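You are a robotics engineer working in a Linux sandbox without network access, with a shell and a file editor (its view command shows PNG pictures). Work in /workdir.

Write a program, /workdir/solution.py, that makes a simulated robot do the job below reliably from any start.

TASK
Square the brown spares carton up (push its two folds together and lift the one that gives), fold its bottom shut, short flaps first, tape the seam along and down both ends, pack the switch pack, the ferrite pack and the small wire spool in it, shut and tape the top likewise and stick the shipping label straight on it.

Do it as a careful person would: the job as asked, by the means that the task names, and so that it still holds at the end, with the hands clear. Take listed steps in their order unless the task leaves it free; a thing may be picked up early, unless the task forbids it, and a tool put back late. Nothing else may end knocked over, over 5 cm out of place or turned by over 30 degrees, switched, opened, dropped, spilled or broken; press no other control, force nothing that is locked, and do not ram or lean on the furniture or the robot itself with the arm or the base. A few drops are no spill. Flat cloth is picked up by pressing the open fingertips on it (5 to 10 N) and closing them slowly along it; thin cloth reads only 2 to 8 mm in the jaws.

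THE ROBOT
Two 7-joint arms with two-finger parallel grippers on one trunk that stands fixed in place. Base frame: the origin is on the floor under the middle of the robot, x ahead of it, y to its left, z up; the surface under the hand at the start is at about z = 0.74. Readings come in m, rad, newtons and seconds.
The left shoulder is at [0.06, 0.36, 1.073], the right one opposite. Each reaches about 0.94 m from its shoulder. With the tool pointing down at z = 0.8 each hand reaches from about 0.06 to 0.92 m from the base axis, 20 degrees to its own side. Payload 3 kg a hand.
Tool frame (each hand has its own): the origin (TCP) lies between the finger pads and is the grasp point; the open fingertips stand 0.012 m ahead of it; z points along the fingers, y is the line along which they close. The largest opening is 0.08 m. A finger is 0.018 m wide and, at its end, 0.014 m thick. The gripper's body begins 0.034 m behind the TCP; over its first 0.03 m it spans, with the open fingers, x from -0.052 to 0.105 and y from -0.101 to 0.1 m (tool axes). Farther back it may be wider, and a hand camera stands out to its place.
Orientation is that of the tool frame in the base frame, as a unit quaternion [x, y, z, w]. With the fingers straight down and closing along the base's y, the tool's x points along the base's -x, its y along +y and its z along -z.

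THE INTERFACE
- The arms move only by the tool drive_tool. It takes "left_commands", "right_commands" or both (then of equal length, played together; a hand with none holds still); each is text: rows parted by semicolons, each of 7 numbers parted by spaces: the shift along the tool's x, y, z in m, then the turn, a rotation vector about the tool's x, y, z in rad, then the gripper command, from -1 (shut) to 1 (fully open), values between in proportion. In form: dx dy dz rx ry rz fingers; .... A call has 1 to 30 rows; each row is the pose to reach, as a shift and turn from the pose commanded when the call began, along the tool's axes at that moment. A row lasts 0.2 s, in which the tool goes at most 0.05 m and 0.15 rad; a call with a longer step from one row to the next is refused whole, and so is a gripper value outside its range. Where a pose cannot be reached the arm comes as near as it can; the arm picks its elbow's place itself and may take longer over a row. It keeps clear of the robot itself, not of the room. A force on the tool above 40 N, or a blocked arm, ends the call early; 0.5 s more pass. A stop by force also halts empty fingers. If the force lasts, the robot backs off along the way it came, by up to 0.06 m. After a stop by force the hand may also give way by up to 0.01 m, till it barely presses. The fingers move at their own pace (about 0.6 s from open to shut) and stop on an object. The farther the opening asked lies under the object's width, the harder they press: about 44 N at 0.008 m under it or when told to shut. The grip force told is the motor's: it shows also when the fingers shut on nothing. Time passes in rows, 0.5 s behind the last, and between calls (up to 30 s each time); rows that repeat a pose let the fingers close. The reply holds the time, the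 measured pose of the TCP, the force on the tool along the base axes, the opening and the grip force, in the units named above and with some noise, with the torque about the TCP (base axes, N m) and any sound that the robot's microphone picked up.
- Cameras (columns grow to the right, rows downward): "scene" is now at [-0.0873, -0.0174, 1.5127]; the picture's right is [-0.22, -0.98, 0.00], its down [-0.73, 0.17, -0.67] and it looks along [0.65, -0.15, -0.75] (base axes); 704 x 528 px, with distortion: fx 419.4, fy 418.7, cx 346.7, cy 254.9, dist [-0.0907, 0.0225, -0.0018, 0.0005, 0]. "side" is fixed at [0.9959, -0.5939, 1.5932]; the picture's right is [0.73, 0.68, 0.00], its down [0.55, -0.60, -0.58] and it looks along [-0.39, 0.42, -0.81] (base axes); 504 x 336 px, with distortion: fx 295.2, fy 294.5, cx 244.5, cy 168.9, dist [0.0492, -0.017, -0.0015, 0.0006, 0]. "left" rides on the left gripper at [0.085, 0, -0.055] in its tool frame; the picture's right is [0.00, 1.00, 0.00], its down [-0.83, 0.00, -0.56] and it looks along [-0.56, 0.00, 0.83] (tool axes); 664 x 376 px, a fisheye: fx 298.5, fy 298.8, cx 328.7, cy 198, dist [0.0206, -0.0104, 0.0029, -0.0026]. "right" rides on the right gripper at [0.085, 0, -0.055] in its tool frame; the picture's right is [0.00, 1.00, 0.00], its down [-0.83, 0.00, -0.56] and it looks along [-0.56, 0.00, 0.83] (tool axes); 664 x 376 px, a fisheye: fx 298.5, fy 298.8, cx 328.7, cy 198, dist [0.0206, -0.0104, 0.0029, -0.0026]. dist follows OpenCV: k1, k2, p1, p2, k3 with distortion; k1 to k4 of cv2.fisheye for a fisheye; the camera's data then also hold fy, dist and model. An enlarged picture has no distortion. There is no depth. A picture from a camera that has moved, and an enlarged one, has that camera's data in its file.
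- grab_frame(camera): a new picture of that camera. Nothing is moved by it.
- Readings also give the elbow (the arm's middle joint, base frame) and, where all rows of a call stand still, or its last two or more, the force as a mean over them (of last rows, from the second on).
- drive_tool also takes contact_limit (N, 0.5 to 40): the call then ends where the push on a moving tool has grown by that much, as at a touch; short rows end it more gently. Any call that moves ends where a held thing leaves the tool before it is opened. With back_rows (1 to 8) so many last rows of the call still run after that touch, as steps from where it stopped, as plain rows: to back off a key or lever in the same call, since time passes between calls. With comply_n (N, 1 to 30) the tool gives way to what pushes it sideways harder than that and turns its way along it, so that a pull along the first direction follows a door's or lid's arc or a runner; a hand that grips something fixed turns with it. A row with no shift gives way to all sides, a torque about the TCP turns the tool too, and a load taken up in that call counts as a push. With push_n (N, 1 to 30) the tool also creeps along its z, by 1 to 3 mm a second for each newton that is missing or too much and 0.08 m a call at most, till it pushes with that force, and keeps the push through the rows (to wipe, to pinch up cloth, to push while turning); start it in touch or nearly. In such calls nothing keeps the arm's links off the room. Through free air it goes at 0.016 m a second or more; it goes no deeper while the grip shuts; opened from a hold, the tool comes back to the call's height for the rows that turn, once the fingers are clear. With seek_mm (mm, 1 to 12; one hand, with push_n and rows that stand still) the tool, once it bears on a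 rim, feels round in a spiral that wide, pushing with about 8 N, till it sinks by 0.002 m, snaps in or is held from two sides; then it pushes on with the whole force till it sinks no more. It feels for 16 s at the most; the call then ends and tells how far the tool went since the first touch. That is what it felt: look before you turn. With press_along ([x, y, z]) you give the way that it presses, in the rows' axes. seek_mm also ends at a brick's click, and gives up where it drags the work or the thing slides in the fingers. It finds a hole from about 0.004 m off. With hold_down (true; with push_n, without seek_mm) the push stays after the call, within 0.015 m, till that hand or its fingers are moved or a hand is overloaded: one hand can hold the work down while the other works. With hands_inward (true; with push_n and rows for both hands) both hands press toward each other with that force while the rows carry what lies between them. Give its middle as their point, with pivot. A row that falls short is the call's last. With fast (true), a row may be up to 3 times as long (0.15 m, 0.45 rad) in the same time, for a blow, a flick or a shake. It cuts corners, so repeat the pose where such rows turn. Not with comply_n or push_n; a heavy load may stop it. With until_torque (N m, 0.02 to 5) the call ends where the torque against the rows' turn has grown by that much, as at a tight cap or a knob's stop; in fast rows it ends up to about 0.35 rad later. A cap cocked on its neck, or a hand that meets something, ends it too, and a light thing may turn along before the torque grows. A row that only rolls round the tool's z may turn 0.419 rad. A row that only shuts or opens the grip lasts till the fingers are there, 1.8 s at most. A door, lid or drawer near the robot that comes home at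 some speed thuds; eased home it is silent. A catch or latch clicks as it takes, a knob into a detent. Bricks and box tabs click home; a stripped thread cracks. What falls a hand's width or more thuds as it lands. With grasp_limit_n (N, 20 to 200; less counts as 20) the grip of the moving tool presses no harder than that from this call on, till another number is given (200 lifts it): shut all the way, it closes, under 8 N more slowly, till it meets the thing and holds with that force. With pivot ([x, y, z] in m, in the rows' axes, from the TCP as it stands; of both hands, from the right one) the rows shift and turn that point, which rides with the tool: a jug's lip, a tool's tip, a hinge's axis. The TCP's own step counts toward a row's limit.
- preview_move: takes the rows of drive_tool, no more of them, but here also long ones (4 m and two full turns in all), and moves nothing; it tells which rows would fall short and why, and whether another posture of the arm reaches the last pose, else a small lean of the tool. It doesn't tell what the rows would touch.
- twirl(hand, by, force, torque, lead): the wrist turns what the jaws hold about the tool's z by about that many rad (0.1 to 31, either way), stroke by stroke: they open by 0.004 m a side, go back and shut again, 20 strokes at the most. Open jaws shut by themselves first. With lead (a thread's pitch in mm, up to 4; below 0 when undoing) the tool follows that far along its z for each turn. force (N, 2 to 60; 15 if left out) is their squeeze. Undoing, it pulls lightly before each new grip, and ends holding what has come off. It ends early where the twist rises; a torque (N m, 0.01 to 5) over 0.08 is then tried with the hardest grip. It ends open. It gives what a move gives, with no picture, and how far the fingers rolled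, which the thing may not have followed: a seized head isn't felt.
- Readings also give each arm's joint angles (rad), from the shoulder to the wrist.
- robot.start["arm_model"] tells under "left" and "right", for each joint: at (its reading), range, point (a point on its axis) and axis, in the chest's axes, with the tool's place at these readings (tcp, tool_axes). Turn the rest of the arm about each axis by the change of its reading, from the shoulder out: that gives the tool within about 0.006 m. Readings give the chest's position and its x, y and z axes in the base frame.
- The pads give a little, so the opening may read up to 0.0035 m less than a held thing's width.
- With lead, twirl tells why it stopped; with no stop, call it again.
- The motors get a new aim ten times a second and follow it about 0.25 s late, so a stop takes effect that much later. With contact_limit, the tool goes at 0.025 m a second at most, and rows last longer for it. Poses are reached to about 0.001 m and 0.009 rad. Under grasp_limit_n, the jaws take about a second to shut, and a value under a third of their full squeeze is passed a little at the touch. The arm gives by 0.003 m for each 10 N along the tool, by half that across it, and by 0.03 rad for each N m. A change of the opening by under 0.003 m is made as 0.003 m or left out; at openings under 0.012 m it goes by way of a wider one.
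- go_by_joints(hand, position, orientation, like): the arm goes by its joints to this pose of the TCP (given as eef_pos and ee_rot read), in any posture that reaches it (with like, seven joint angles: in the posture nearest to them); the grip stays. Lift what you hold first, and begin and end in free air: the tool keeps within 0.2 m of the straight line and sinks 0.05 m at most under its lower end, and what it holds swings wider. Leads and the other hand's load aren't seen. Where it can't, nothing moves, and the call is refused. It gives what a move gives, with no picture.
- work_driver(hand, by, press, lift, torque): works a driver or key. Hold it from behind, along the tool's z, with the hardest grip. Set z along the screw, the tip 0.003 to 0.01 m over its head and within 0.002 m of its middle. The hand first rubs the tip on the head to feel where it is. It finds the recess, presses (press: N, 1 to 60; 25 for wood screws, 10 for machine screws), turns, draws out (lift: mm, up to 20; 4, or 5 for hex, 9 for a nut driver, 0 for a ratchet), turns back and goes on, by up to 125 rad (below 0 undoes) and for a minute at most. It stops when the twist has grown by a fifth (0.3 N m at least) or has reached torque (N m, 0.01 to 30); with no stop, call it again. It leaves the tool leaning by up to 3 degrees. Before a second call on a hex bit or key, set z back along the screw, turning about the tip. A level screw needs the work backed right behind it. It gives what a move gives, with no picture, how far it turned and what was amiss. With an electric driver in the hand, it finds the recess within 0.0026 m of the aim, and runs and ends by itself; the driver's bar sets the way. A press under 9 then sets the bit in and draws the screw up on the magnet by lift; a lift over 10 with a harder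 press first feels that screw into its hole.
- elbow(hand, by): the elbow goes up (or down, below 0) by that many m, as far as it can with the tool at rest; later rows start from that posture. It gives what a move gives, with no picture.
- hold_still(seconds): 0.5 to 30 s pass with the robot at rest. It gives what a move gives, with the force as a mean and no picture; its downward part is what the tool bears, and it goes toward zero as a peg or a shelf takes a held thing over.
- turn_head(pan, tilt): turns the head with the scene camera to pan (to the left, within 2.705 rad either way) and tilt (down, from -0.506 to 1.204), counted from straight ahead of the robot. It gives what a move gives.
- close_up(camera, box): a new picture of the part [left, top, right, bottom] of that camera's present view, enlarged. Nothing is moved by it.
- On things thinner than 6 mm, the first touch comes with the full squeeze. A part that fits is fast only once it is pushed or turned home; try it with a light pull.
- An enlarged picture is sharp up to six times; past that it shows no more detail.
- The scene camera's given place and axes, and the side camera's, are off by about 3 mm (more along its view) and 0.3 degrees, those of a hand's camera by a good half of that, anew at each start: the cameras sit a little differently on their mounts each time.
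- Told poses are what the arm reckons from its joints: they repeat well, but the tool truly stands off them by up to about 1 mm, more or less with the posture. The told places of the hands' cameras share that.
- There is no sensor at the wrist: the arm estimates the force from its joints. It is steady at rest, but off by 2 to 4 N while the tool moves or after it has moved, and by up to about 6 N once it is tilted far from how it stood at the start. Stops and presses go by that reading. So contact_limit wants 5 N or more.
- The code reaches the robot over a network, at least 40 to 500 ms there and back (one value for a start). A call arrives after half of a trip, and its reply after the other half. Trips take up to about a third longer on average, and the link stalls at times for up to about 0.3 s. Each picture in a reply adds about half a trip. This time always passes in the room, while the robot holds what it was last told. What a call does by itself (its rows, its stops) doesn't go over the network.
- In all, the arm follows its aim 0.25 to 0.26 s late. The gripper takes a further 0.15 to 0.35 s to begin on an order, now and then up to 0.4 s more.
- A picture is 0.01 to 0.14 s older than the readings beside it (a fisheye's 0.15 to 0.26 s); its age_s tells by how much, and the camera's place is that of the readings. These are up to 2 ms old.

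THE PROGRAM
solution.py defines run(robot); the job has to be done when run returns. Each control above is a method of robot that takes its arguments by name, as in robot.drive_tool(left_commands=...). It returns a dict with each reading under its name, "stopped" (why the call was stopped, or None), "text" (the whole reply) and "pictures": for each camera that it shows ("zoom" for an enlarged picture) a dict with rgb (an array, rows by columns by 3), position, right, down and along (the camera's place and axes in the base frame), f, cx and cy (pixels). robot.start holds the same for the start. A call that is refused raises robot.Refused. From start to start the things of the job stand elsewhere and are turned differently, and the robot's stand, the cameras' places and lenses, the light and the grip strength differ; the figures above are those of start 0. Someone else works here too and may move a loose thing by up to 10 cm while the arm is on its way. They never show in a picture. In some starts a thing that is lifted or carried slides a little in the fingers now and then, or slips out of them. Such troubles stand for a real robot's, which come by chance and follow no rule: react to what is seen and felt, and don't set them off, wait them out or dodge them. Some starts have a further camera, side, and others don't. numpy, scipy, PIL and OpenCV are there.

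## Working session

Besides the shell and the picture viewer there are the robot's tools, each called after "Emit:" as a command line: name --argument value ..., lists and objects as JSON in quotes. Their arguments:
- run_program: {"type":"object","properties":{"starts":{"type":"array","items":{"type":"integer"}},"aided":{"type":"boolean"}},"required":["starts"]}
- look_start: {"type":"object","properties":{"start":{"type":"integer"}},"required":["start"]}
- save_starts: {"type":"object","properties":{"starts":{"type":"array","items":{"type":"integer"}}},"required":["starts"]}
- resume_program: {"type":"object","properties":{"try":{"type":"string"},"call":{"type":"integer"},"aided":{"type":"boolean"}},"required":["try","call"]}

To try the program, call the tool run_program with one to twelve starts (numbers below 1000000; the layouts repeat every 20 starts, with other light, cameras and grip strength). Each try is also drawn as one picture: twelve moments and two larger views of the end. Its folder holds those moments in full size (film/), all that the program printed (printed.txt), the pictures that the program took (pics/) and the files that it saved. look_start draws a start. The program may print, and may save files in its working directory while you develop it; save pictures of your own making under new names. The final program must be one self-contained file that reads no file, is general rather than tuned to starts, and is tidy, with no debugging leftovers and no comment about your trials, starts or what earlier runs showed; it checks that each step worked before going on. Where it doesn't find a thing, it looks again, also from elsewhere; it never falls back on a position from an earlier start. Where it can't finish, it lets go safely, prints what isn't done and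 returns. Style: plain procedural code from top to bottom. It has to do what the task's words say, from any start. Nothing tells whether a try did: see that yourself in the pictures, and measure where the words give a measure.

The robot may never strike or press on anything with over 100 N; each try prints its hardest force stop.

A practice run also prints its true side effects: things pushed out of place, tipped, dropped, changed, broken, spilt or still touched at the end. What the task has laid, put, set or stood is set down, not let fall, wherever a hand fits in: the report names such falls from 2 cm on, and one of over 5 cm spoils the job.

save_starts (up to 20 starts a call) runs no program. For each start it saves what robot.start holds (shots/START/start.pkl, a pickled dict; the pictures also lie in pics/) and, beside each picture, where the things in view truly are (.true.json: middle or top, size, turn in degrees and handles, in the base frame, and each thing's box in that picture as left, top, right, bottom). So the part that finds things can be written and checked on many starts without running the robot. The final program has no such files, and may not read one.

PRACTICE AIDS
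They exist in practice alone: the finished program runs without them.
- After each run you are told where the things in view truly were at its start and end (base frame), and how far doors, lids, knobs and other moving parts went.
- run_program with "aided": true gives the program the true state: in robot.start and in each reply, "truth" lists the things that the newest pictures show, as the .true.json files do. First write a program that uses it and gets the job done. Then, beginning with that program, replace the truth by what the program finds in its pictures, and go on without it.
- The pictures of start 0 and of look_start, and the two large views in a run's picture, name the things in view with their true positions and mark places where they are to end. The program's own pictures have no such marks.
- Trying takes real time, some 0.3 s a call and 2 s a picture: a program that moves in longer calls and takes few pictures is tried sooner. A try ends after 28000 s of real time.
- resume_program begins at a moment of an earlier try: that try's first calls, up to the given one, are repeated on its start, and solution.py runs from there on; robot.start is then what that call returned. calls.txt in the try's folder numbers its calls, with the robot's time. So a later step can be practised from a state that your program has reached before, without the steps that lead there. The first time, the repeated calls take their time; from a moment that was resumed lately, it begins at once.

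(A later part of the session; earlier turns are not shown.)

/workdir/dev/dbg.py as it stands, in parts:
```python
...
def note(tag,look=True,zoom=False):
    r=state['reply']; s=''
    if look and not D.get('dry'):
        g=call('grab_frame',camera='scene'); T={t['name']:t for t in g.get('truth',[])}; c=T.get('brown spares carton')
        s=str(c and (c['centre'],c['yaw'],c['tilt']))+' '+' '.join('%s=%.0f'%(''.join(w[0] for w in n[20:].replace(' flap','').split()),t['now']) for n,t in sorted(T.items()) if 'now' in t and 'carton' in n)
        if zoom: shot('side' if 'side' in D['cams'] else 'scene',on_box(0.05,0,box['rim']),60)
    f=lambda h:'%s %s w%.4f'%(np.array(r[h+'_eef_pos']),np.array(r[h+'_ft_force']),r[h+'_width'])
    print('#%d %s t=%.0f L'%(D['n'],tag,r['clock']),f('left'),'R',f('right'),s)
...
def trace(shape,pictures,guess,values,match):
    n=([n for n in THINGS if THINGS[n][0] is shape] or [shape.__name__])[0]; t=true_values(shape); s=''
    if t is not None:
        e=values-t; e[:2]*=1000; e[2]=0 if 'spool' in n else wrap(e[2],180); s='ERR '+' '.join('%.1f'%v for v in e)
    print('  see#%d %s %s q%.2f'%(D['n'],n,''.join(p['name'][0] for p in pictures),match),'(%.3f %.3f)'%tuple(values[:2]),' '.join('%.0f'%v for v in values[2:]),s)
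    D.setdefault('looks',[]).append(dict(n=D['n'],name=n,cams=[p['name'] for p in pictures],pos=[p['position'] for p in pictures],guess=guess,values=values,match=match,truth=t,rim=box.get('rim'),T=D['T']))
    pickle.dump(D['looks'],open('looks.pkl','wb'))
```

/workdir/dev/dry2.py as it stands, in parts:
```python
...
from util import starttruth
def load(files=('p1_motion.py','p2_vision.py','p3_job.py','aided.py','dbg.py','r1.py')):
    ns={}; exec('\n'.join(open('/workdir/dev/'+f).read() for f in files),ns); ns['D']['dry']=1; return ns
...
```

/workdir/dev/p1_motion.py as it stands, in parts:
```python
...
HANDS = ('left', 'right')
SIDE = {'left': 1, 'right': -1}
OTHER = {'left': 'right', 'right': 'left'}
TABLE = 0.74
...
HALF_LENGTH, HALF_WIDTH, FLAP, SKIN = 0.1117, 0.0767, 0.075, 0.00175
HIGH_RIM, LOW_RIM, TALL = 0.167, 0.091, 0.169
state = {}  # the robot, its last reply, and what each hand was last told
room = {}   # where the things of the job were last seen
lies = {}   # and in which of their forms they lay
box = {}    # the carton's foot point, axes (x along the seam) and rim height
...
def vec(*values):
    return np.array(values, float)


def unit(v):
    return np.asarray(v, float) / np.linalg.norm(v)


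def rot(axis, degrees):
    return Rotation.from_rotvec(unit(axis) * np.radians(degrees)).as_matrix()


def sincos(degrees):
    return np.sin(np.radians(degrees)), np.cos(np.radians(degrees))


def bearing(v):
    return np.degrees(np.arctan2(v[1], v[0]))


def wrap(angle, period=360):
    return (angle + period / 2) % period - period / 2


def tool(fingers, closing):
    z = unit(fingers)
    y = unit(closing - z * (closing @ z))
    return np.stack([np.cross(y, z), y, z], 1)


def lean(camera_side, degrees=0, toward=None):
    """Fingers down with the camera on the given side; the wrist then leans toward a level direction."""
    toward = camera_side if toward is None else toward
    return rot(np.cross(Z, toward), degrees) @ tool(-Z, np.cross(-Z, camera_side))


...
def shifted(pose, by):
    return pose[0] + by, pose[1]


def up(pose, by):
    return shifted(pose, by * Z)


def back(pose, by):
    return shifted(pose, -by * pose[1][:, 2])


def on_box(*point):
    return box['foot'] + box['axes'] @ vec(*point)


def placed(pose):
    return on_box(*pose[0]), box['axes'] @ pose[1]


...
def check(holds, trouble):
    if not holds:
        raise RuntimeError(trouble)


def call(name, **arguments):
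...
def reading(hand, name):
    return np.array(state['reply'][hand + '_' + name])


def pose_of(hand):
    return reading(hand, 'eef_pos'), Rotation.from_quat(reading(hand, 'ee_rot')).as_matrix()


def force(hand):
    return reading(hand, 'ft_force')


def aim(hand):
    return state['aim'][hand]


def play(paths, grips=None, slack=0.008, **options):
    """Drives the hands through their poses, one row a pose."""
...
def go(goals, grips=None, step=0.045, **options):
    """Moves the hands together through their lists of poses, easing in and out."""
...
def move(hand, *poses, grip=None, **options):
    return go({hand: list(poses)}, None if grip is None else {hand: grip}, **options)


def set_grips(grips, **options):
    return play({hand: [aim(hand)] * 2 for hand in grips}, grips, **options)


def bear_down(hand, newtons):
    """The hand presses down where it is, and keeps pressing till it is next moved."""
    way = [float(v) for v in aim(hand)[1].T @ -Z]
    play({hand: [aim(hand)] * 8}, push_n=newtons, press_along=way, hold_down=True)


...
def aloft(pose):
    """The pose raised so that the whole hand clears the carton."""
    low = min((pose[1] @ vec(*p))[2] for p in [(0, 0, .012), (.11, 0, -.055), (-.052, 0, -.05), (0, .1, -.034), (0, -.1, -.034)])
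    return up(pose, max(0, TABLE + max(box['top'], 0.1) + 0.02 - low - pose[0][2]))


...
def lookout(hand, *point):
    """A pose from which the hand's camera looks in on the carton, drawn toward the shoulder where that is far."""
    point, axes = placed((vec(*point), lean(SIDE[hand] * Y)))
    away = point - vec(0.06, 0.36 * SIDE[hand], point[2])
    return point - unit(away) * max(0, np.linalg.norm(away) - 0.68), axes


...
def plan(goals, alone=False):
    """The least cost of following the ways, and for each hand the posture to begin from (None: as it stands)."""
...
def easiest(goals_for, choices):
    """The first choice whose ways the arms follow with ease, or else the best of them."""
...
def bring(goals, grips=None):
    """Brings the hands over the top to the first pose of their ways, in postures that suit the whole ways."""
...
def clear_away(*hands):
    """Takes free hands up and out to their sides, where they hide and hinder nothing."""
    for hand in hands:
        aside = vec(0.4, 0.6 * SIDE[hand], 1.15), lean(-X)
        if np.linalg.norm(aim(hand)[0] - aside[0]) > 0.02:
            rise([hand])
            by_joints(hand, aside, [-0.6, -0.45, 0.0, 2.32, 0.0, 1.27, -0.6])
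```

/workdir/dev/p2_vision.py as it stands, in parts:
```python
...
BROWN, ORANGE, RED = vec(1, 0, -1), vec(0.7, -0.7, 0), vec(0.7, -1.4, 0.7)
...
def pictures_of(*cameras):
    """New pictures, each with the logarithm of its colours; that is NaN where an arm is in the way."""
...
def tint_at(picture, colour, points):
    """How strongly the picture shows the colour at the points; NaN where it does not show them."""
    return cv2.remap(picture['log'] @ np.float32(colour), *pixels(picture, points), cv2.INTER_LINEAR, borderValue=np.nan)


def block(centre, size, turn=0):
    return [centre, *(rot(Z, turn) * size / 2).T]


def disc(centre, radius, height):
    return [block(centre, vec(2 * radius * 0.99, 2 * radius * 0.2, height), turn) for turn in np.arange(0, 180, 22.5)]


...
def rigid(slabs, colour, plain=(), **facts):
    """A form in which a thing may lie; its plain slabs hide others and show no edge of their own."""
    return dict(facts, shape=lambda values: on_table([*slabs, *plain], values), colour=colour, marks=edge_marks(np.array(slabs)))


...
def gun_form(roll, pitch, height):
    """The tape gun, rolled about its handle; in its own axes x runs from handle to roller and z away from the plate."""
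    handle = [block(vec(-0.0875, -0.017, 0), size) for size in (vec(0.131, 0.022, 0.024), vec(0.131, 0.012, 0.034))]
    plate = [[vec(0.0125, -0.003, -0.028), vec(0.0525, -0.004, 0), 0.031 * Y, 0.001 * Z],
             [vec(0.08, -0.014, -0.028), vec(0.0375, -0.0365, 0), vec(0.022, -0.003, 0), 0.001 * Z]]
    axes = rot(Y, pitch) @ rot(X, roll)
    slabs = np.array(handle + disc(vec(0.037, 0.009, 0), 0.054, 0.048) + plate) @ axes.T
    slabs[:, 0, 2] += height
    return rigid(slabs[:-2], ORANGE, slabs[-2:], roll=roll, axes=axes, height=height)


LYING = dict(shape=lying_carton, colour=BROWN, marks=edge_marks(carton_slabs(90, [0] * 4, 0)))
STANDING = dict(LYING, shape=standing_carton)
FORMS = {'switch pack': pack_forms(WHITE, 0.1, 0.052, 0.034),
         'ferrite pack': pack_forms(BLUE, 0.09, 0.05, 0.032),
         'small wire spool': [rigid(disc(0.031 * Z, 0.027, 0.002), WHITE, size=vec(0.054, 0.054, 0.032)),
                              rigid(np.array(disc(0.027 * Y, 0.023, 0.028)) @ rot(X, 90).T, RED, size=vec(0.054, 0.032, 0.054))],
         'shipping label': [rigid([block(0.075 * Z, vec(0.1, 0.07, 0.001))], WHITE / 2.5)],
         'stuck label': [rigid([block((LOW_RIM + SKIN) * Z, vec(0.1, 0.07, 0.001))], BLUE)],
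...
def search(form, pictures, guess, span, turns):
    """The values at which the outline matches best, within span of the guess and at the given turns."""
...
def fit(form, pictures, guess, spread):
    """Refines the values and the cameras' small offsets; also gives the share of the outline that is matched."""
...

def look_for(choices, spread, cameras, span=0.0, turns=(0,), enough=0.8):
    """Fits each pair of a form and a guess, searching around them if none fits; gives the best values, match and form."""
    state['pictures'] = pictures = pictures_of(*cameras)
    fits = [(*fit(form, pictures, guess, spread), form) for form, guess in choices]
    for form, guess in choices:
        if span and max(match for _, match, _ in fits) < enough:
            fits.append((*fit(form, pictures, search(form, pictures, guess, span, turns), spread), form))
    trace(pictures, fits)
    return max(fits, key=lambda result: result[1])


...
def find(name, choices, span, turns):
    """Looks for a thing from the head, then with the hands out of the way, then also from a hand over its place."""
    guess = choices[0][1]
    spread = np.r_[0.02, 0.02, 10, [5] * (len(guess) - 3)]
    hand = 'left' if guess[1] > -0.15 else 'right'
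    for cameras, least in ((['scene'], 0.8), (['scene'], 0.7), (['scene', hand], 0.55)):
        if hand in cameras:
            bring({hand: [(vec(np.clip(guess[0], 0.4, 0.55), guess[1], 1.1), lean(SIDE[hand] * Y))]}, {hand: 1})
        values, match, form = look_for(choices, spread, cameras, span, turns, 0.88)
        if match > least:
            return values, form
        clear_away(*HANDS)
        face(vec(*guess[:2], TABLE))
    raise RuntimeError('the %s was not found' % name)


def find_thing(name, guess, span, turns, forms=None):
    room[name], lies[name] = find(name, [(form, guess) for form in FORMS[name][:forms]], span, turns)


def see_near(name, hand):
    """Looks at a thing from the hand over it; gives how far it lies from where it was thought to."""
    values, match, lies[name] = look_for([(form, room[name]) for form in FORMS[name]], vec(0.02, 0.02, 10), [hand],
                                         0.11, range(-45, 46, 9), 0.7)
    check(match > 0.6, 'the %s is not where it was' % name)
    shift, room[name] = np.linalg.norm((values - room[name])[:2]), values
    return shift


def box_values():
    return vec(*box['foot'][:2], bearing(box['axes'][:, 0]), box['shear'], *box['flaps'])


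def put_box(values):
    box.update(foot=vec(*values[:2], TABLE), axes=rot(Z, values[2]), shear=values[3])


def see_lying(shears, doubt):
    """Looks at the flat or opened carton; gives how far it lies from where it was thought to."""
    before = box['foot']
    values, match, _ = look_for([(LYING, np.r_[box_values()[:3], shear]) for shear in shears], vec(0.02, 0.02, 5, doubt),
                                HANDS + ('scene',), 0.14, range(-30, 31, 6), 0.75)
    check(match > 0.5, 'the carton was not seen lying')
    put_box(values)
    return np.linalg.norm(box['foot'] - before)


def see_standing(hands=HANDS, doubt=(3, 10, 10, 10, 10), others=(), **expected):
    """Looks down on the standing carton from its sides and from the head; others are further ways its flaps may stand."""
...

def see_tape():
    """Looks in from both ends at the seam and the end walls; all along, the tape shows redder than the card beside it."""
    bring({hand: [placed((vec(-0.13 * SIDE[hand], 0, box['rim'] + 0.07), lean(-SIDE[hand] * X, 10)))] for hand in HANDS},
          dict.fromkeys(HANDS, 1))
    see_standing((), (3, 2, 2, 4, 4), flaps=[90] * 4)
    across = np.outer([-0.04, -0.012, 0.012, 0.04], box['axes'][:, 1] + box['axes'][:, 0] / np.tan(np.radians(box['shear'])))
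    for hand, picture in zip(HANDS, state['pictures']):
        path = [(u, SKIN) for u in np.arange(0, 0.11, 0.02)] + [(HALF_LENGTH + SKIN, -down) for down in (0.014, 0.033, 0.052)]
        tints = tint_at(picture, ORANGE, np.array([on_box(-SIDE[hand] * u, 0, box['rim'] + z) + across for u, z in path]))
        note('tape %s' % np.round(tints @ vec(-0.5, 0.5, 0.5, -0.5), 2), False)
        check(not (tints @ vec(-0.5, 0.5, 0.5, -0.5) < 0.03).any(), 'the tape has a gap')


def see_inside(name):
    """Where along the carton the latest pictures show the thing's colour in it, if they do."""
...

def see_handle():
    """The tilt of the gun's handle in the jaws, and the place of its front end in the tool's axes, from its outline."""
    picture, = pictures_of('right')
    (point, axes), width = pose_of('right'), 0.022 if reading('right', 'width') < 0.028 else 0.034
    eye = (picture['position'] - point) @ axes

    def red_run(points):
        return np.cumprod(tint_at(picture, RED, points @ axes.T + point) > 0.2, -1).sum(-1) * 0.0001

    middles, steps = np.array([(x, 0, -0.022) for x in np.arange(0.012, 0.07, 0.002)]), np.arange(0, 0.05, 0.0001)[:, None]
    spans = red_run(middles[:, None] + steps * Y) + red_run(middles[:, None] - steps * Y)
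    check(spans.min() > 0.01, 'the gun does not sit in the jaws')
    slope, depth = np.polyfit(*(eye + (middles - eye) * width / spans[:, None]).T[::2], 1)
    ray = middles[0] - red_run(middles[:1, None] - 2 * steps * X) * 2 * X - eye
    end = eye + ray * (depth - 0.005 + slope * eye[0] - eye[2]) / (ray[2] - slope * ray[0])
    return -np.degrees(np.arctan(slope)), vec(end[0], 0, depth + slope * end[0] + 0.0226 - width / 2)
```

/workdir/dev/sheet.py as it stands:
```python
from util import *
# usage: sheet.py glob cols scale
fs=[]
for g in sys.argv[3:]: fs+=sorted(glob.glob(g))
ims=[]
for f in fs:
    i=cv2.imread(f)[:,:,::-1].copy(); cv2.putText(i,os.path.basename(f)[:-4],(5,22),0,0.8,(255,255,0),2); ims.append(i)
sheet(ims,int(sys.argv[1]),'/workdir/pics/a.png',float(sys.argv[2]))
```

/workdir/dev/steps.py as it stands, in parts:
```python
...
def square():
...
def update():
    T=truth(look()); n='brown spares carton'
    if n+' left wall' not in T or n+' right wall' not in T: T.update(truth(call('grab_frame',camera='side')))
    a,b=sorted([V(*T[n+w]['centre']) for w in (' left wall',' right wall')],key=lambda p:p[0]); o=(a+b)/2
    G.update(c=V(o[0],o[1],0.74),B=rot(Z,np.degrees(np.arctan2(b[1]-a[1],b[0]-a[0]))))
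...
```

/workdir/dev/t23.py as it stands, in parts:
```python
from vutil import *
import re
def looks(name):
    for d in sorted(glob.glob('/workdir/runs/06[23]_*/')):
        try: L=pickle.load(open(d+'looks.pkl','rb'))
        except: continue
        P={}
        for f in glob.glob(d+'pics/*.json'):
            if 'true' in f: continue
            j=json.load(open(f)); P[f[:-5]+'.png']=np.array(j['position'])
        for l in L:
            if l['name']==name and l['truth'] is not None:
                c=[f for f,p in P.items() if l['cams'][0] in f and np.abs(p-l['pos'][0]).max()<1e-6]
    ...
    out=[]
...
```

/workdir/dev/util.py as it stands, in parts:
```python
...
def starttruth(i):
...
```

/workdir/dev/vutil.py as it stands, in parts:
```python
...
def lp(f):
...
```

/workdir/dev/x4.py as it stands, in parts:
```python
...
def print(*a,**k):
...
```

View /workdir/pics/a.png

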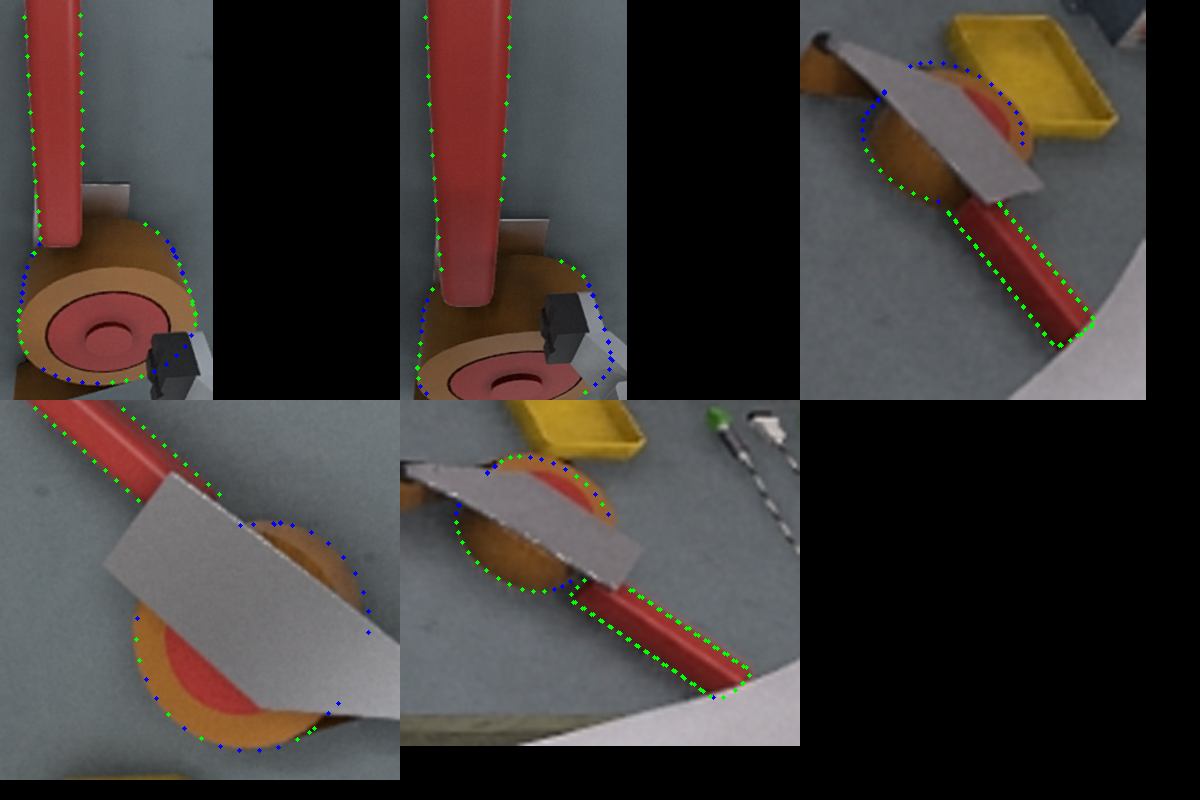

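```bash
cd /workdir/dev && cat > t31.py <<'EOF'
from t23 import *
old=rigid([block(vec(-0.0875, -0.017, 0.029), vec(0.131, 0.022, 0.034))] + disc(vec(0.037, 0.009, 0.0545), 0.037, 0.002), RED,roll=1)
data=list(looks('tape gun'))[:6]
for col in (BROWN,vec(1,-.4,-.6),vec(1.4,-.7,-.7)):
  print(col)
  FF=[old]+[dict(F,colour=col) for F in FORMS['tape gun']]
  for p,t,d in data:
    out=[]
    for F in FF:
        v,q=fit(F,[p],t+vec(.005,.005,2),vec(.02,.02,10)); e=(v-t); out.append('%.1f %.1f %.1f q%.2f'%(e[0]*1e3,e[1]*1e3,e[2],q))
    print(d,p['name'],' | '.join(out))
  for f in ('028_start11/pics/165_scene','030_start11/pics/174_right','030_start11/pics/176_scene'):
    p=lp('/workdir/runs/'+f+'.png'); out=[]
    for F in FF:
        v,q=fit(F,[p],search(F,[p],vec(0.56,-0.6,0),0.22,range(-180,180,10)),vec(.02,.02,10)); out.append('%.3f %.3f %.0f q%.2f'%(*v,q))
    print(f[-9:],' | '.join(out))
  out=[]
  for s in range(20):
    p=lp(glob.glob('/workdir/shots/%d/pics/*scene.png'%s)[0]); T=starttruth(s); c=T['brown spares carton']['centre']
    r=[fit(F,[p],search(F,[p],vec(c[0]+0.04,c[1]-0.38,0),0.22,range(-48,49,8)),vec(.02,.02,10)) for F in FF[:2]]
    out.append('%.2f/%.2f%s'%(r[0][1],r[1][1],'!'*int(np.linalg.norm(r[0][0][:2]-r[1][0][:2])>0.015)))
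  print(' '.join(out))
EOF
OMP_NUM_THREADS=1 python3 t31.py
```

```text
[ 1.  0. -1.]
062_start32/ right -0.7 -0.8 -0.2 q0.98 | 0.5 -0.2 0.0 q0.87 | -1.7 4.8 18.7 q0.46 | 7.3 -10.7 0.4 q0.35 | -1.4 -5.3 4.0 q0.21
062_start32/ right 2.4 -0.1 -0.3 q0.83 | 1.0 0.1 0.0 q0.70 | 28.4 10.3 14.6 q0.30 | 0.5 -13.1 0.2 q0.56 | 9.6 -5.1 2.4 q0.52
063_start21/ right -2.4 -0.4 0.0 q1.00 | -0.6 0.2 0.3 q0.90 | -1.4 6.1 18.3 q0.42 | 1.7 -9.6 5.6 q0.22 | -16.9 2.1 8.3 q0.22
063_start21/ right -0.4 -0.1 0.2 q0.96 | -0.4 0.6 0.4 q0.68 | 31.2 6.8 13.3 q0.38 | -9.1 -12.3 0.8 q0.67 | 1.6 -6.3 2.8 q0.52
063_start32/ right -1.2 -1.0 -0.2 q0.96 | 0.4 -0.3 0.0 q0.87 | -2.1 4.5 18.8 q0.48 | 7.0 -10.9 0.4 q0.35 | -20.3 -12.2 3.3 q0.28
063_start32/ right 2.4 -0.2 -0.3 q0.89 | 0.6 -0.1 -0.0 q0.70 | 29.9 11.5 12.6 q0.38 | -5.3 -13.9 0.8 q0.63 | 5.9 -6.1 2.4 q0.48
165_scene 0.369 -0.699 -172 q0.41 | 0.649 -0.715 -99 q0.54 | 0.542 -0.669 20 q0.72 | 0.470 -0.665 -162 q0.62 | 0.459 -0.604 173 q0.52
174_right 0.718 -0.683 -1 q0.22 | 0.665 -0.811 107 q0.20 | 0.471 -0.689 45 q0.87 | 0.668 -0.745 -173 q0.35 | 0.522 -0.695 130 q0.22
176_scene 0.334 -0.799 -145 q0.37 | 0.447 -0.657 41 q0.55 | 0.472 -0.689 46 q0.91 | 0.459 -0.672 49 q0.68 | 0.615 -0.759 153 q0.54
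0.70/0.98 0.78/0.99 0.78/0.96 0.81/0.96 0.79/0.96 0.79/0.95 0.80/0.96 0.83/0.96 0.72/1.00 0.78/0.96 0.78/0.98 0.81/0.95 0.71/0.99 0.75/0.96 0.78/0.98 0.80/0.96 0.73/0.99 0.78/0.96 0.67/0.92 0.78/0.96
[ 1.  -0.4 -0.6]
062_start32/ right -0.7 -0.8 -0.2 q0.98 | 0.4 -0.3 0.0 q0.87 | 27.4 9.3 13.9 q0.21 | 7.1 -10.8 0.4 q0.35 | -18.5 -11.1 3.5 q0.31
062_start32/ right 2.4 -0.1 -0.3 q0.83 | 1.0 -0.0 -0.0 q0.70 | 31.9 10.8 14.3 q0.28 | -4.9 -13.8 0.6 q0.64 | 9.7 -5.1 2.4 q0.52
063_start21/ right -2.4 -0.4 0.0 q1.00 | -0.8 0.2 0.3 q0.90 | -1.1 6.3 18.2 q0.39 | 22.4 -19.0 1.2 q0.29 | -34.5 -2.5 7.4 q0.21
063_start21/ right -0.4 -0.1 0.2 q0.96 | -0.4 0.6 0.4 q0.68 | 26.5 6.6 14.3 q0.32 | -8.9 -12.3 0.8 q0.64 | 1.8 -6.4 2.7 q0.52
063_start32/ right -1.2 -1.0 -0.2 q0.96 | 0.3 -0.4 0.0 q0.87 | -1.7 5.4 17.8 q0.42 | 6.9 -10.9 0.4 q0.35 | -1.1 -3.8 4.5 q0.19
063_start32/ right 2.4 -0.2 -0.3 q0.89 | 0.6 -0.2 -0.0 q0.70 | 31.4 11.2 12.7 q0.27 | 1.1 -12.9 0.3 q0.55 | 5.6 -6.5 2.3 q0.50
165_scene 0.369 -0.699 -172 q0.41 | 0.650 -0.712 -98 q0.50 | 0.542 -0.670 20 q0.72 | 0.471 -0.667 -159 q0.47 | 0.554 -0.700 120 q0.41
174_right 0.718 -0.683 -1 q0.22 | 0.666 -0.805 107 q0.24 | 0.471 -0.689 45 q0.85 | 0.668 -0.744 -173 q0.29 | 0.742 -0.767 18 q0.41
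176_scene 0.334 -0.799 -145 q0.37 | 0.447 -0.657 41 q0.55 | 0.472 -0.689 46 q0.89 | 0.459 -0.672 49 q0.65 | 0.618 -0.757 154 q0.48
0.70/0.98 0.78/0.98 0.78/0.96 0.81/0.96 0.79/0.97 0.79/0.95 0.80/0.96 0.83/0.96 0.72/1.00 0.78/0.95 0.78/0.96 0.81/0.95 0.71/0.98 0.75/0.97 0.78/0.98 0.80/0.96 0.73/0.99 0.78/0.96 0.67/0.91 0.78/0.96
[ 1.4 -0.7 -0.7]
062_start32/ right -0.7 -0.8 -0.2 q0.98 | 0.3 -0.3 0.1 q0.86 | 27.3 9.6 13.3 q0.22 | 7.5 -10.8 0.3 q0.35 | -26.7 -14.4 3.1 q0.37
062_start32/ right 2.4 -0.1 -0.3 q0.83 | 0.9 -0.0 -0.0 q0.70 | 29.3 15.5 7.3 q0.29 | -4.8 -13.9 0.6 q0.64 | 9.8 -5.1 2.4 q0.52
063_start21/ right -2.4 -0.4 0.0 q1.00 | -0.8 0.2 0.3 q0.90 | -1.8 6.1 18.2 q0.43 | 25.6 -18.3 1.3 q0.33 | -31.4 -1.7 7.6 q0.21
063_start21/ right -0.4 -0.1 0.2 q0.96 | -0.4 0.5 0.4 q0.74 | 26.2 6.5 14.3 q0.32 | -8.8 -12.2 0.8 q0.64 | -0.1 -6.5 2.7 q0.52
063_start32/ right -1.2 -1.0 -0.2 q0.96 | 0.2 -0.4 0.0 q0.87 | -2.1 4.5 18.7 q0.51 | 7.1 -11.0 0.4 q0.35 | -27.2 -15.0 2.8 q0.36
063_start32/ right 2.4 -0.2 -0.3 q0.89 | 0.6 -0.2 -0.0 q0.70 | 29.5 10.5 13.8 q0.31 | -0.1 -13.1 0.4 q0.58 | 5.2 -6.6 2.3 q0.53
165_scene 0.369 -0.699 -172 q0.41 | 0.650 -0.711 -98 q0.56 | 0.536 -0.662 20 q0.74 | 0.468 -0.664 -163 q0.62 | 0.553 -0.701 120 q0.50
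174_right 0.718 -0.683 -1 q0.22 | 0.668 -0.804 106 q0.29 | 0.471 -0.689 45 q0.87 | 0.668 -0.744 -173 q0.32 | 0.522 -0.695 129 q0.25
176_scene 0.334 -0.799 -145 q0.37 | 0.443 -0.653 43 q0.55 | 0.473 -0.689 46 q0.91 | 0.461 -0.674 49 q0.68 | 0.613 -0.757 153 q0.55
0.70/0.98 0.78/0.99 0.78/0.97 0.81/0.96 0.79/0.96 0.79/0.95 0.80/0.98 0.83/0.96 0.72/1.00 0.78/0.96 0.78/0.98 0.81/0.95 0.71/0.99 0.75/0.96 0.78/0.98 0.80/0.96 0.73/0.99 0.78/0.96 0.67/0.92 0.78/0.96
```

```bash
cd /workdir/dev && python3 sheet.py 2 0.9 '/workdir/runs/063_start32/pics/136_right.png' '/workdir/runs/063_start36/pics/138_right.png' '/workdir/runs/049_start16/pics/202_right.png' '/workdir/runs/063_start21/pics/149_right.png'
```

```text
(no output)
```

View /workdir/pics/a.png

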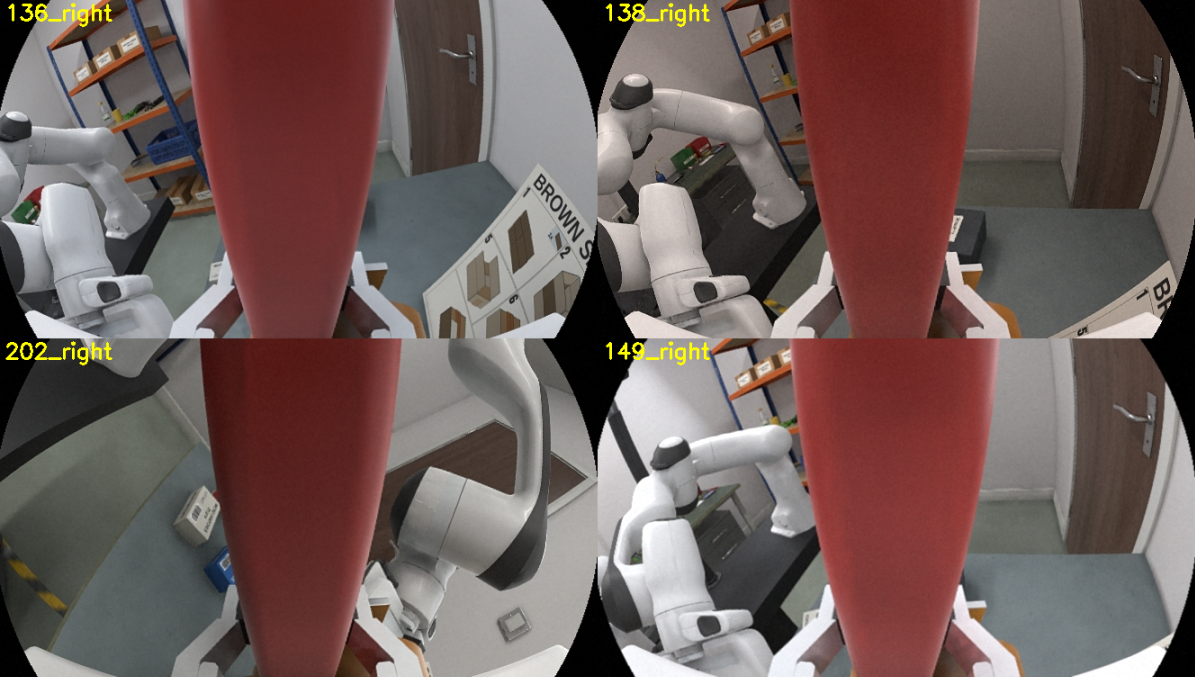

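```bash
cd /workdir/dev && python3 - <<'EOF'
s=open('p2_vision.py').read()
def rep(a,b,n=1):
    global s
    assert s.count(a)>=1,a
    s=s.replace(a,b)
rep("return rigid(slabs[:-2], ORANGE, slabs[-2:],","return rigid(slabs[:-2], BROWN, slabs[-2:],")
rep("""    fits = [(*fit(form, pictures, guess, spread), form) for form, guess in choices]
    for form, guess in choices:
        if span and max(match for _, match, _ in fits) < enough:
            fits.append((*fit(form, pictures, search(form, pictures, guess, span, turns), spread), form))
    trace(pictures, fits)
    return max(fits, key=lambda result: result[1])
""","""    fits = [(*fit(form, pictures, guess, spread[:len(guess)]), form) for form, guess in choices]
    for form, guess in choices:
        if max(match for _, match, _ in fits) < enough:
            fits.append((*fit(form, pictures, search(form, pictures, guess, span, turns), spread[:len(guess)]), form))
    fits.sort(key=lambda result: result[1] + 0.1 * (result[2] is choices[0][0]))
    trace(pictures, fits)
    return fits[-1]
""")
rep('''def look_for(choices, spread, cameras, span=0.0, turns=(0,), enough=0.8):
    """Fits each pair of a form and a guess, searching around them if none fits; gives the best values, match and form."""''',
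'''def look_for(choices, spread, cameras, span, turns, enough):
    """Fits each pair of a form and a guess, the likeliest first, and searches around them if none fits well enough."""''')
rep('''    guess = choices[0][1]
    spread = np.r_[0.02, 0.02, 10, [5] * (len(guess) - 3)]
''','''    guess = choices[0][1]
''')
rep('''        values, match, form = look_for(choices, spread, cameras, span, turns, 0.88)
        if match > least:
            return values, form
''','''        values, match, form = look_for(choices, vec(0.02, 0.02, 10, 8, 8, 8, 8, 8), cameras, span, turns, 0.88)
        if match > least:
            room[name], lies[name] = values, form
            return
''')
rep('''def find_thing(name, guess, span, turns, forms=None):
    room[name], lies[name] = find(name, [(form, guess) for form in FORMS[name][:forms]], span, turns)


''','')
rep('''    values, match, lies[name] = look_for([(form, room[name]) for form in FORMS[name]], vec(0.02, 0.02, 10), [hand],
                                         0.11, range(-45, 46, 9), 0.7)
    check(match > 0.6, 'the %s is not where it was' % name)
    shift, room[name] = np.linalg.norm((values - room[name])[:2]), values
    return shift
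''','''    choices = [(form, room[name]) for form in sorted(FORMS[name], key=lambda form: form is not lies[name])]
    values, match, form = look_for(choices, vec(0.02, 0.02, 10), [hand], 0.11, range(-45, 46, 9), 0.66)
    check(match > 0.58, 'the %s is not where it was' % name)
    shift = np.linalg.norm((values - room[name])[:2])
    room[name], lies[name] = values, form
    return shift
''')
rep('''def see_lying(shears, doubt):
    """Looks at the flat or opened carton; gives how far it lies from where it was thought to."""
    before = box['foot']
    values, match, _ = look_for([(LYING, np.r_[box_values()[:3], shear]) for shear in shears], vec(0.02, 0.02, 5, doubt),
                                HANDS + ('scene',), 0.14, range(-30, 31, 6), 0.75)
''','''def see_lying(*shears, from_above=True):
    """Looks at the flat or opened carton; gives how far it lies from where it was thought to."""
    if from_above:
        bring({hand: [lookout(hand, 0, 0.17 * SIDE[hand] - 0.075, 0.26)] for hand in HANDS}, dict.fromkeys(HANDS, 1))
    before = box['foot']
    values, match, _ = look_for([(LYING, np.r_[box_values()[:3], shear]) for shear in shears],
                                vec(0.02, 0.02, 5, max(shears) / 4), HANDS + ('scene',), 0.14, range(-30, 31, 6), 0.75)
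''')
i=s.index('def see_handle')
s=s[:i]+'''def see_handle():
    """The tilt of the gun's handle in the jaws and the depth of its middle, from how wide it shows in the hand's camera."""
    picture, = pictures_of('right')
    (point, axes), width = pose_of('right'), 0.022 if reading('right', 'width') < 0.028 else 0.034
    eye = (picture['position'] - point) @ axes
    middles, steps = np.array([(x, 0, -0.022) for x in np.arange(0.012, 0.07, 0.002)]), np.arange(0, 0.05, 0.0001)[:, None]
    spans = sum(np.cumprod(tint_at(picture, RED, (middles[:, None] + steps * way) @ axes.T + point) > 0.2, 1).sum(1) * 0.0001
                for way in (Y, -Y))
    check(spans.min() > 0.01, 'the gun does not sit in the jaws')
    slope, depth = np.polyfit(*(eye + (middles - eye) * width / spans[:, None]).T[::2], 1)
    return -np.degrees(np.arctan(slope)), depth + 0.0235 - width / 2
'''
rep('''def see_tape():
    """Looks in from both ends at the seam and the end walls; all along, the tape shows redder than the card beside it."""''',
'''def tape_is_whole():
    """Looks in from both ends at the seam and the end walls; all along, the tape shows redder than the card beside it."""''')
rep('''    for hand, picture in zip(HANDS, state['pictures']):
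        path = [(u, SKIN) for u in np.arange(0, 0.11, 0.02)] + [(HALF_LENGTH + SKIN, -down) for down in (0.014, 0.033, 0.052)]
        tints = tint_at(picture, ORANGE, np.array([on_box(-SIDE[hand] * u, 0, box['rim'] + z) + across for u, z in path]))
        note('tape %s' % np.round(tints @ vec(-0.5, 0.5, 0.5, -0.5), 2), False)
        check(not (tints @ vec(-0.5, 0.5, 0.5, -0.5) < 0.03).any(), 'the tape has a gap')
''','''    path = [(u, SKIN) for u in np.arange(0, 0.11, 0.02)] + [(HALF_LENGTH + SKIN, -down) for down in (0.014, 0.033, 0.052)]
    tints = np.array([tint_at(picture, ORANGE, np.array([on_box(-SIDE[hand] * u, 0, box['rim'] + z) + across for u, z in path]))
                      for hand, picture in zip(HANDS, state['pictures'])]) @ vec(-0.5, 0.5, 0.5, -0.5)
    note('tape %s' % np.round(tints.ravel() * 100), False)
    return not (tints < -1).any()
''')
open('p2_vision.py','w').write(s)
EOF
cat > p3_job.py <<'EOF'


# ---------------------------------------------------------------- setting the carton up

def fingertip_at(point, normal, axes, half_span=0.0):
    """The pose in which the nearest edge of the fingertips touches a surface at the point."""
    into = axes.T @ -normal
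    return point - axes @ vec(0.008 * np.tanh(4 * into[0]), half_span * np.tanh(4 * into[1]), 0.012), axes


def on_flap(out, angle, radius, along=0.0):
    """A point on the outer face of an upper flap (0 degrees: upright, 90: shut) and the face's normal."""
    s, c = sincos(angle)
    if abs(out[0]) > 0.5:
        hinge = (box['rim'] - 0.004) * Z + out * HALF_LENGTH + along * Y
    else:
        hinge = box['rim'] * Z + out * HALF_WIDTH + along * X
    normal = c * out + s * Z
    return hinge + radius * (c * Z - s * out) + SKIN * normal, normal


def together(pose_for, *values):
    return {hand: [pose_for(hand, *np.atleast_1d(v)) for v in values] for hand in HANDS}


def joined(*goals):
    return {hand: sum((way[hand] for way in goals), []) for hand in goals[0]}


def survey():
    """Finds the carton and the tape gun, and picks a place for the work within the carton's own patch of table."""
    box.update(foot=vec(0.57, -0.15, TABLE), axes=np.eye(3), rim=HIGH_RIM, top=0.02, flaps=[0] * 4, goods={})
    room['back'] = 0.75
    find('carton', [(LYING, vec(0.57, -0.15, 0, 2))], 0.32, range(-36, 37, 6))
    put_box(room['carton'])
    x, y = box['foot'][:2]
    near = np.clip(0.54, x - 0.07, x + 0.035)
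    turn = np.interp(near, [0.485, 0.53, 0.57, 0.6], [24, 21, 12, 3])
    room.update(back=x + 0.275, start=box['foot'], station=dict(foot=vec(near - 0.012, max(y - 0.07, -0.27), TABLE), axes=rot(Z, turn)))
    find('tape gun', [(FLAT_GUN, vec(x + 0.04, y - 0.38, 0))], 0.22, range(-48, 49, 8))


def slide(hand, top, axes, opening, by):
    """Draws a thing over the table with the fingertips on its top."""
    pose = fingertip_at(top, Z, axes)
    bring({hand: [up(back(pose, 0.07), 0.015), pose, shifted(pose, by)]}, {hand: opening})
    move(hand, up(pose, 0.012), step=0.02)
    move(hand, up(pose, -0.01), contact_limit=5)
    move(hand, shifted(aim(hand), by), step=0.006, push_n=8, press_along=downward(hand))
    move(hand, up(aim(hand), 0.1))


def make_room():
    """Draws the flat carton to its own patch of table, and so far off the tape gun's roll that a hand fits between them."""
    roll = vec(*room['tape gun'][:2], TABLE) + rot(Z, room['tape gun'][2]) @ vec(0.037, 0.009, 0)
    across = box['axes'][:, 1]
    by = room['start'] + across * max(0, 0.366 + (roll - room['start']) @ across) - box['foot']
    if np.linalg.norm(by) > 0.03 or by @ across > 0.01:
        hand = 'left' if box['foot'][1] > -0.08 else 'right'
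        clear_away(OTHER[hand])
        slide(hand, on_box(0, -0.075, 0.0105), box['axes'] @ lean(SIDE[hand] * Y), 0.2, by)
        see_lying(2)


def push_folds():
    """Pushes the flat carton's two folds together and lifts the right one, which gives."""
    def edge(hand, y, z, degrees):
        axes = lean(SIDE[hand] * Y, degrees)
        return placed((vec(0, y, z) - axes @ vec(-0.0088, 0, 0.012), axes))

    def beside(hand, height):
        return edge(hand, 0.121, 0.004 + height, 6) if hand == 'left' else edge(hand, -0.271, 0.008 + height, 4)

    def at(hand, angle):
        s, c = sincos(angle)
        if hand == 'left':
            return edge(hand, 0.101 + np.interp(angle, [12, 40], [0, 0.007]) + max(0, 0.034 - 0.068 * c / max(s, 0.1)), 0.004, 6)
        return edge(hand, -0.101 - 0.15 * c - np.interp(angle, [12, 40], [0, 0.006]), 0.003 + 0.15 * s, 4)

    bring(joined(together(beside, 0.06, 0), together(at, 2, 45, 93)), {'left': -1, 'right': -1})
    check(see_lying(2, from_above=False) < 0.012, 'the carton has been moved')
    go(together(beside, 0.03, 0), step=0.015)
    go(together(at, 2), step=0.004)
    box['top'] = 0.15
    play(together(at, *np.arange(3, 31, 1.5), *range(33, 94, 3), *range(88, 54, -5)))
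    move('right', shifted(aim('right'), box['axes'] @ vec(0, -0.05, 0)), step=0.02)
    go({'left': [up(aim('left'), 0.2)], 'right': [up(aim('right'), 0.15)]})
    see_lying(36, 2)
    check(box['shear'] > 20, 'the carton has not opened')


def flap_pinch(hand, outward, shear, leaning):
    """The pose that holds the hand's own long flap, spread by outward, of the carton standing at that shear."""
    side = SIDE[hand]
    (s, c), (ss, cs) = sincos(outward), sincos(shear)
    point = vec(side * (HALF_WIDTH * cs - 0.085), side * (HALF_WIDTH * ss + 0.058 * s), HIGH_RIM + 0.058 * c)
    return placed((point, rot(X, -side * outward) @ lean(-side * X, leaning)))


def stand_up():
    """Takes the opened carton by a long bottom flap and stands it on its top flaps at the place for the work."""
    shear, axes, found = box['shear'], box['axes'], dict(box)
    s, c = sincos(shear)

    def way(leaning):
        if lies['carton'] is STANDING:
            taking = [up(flap_pinch('left', 0, shear, leaning), height) for height in (0.1, 0.05, 0, 0.02, 0.04)]
        else:
            pinch = on_box(-0.0455 - 0.057, 0.085 - 0.15 * c, 0.005 + 0.15 * s)
            pitched = [axes @ rot(Y, pitch - 90) @ lean(Y, leaning) for pitch in (45, 35, 60)]
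            taking = [(pinch + axes @ vec(-0.05, 0.03, 0.10), pitched[0]), (pinch + axes @ vec(-0.05, 0, 0.005), pitched[1]),
                      (pinch, pitched[1]), (pinch + vec(0.02, 0, 0.08), pitched[1]),
                      (pinch + vec(0.07, 0.03, 0.20), rot(Z, -30) @ pitched[2])]
        box.update(room['station'])
        standing = flap_pinch('left', 0, shear, leaning)
        box.update(found)
        return {'left': taking + [up(standing, 0.065), standing]}

    clear_away('right')
    *taking, standing = way(*easiest(way, [(0,), (15,), (30,)]))['left']
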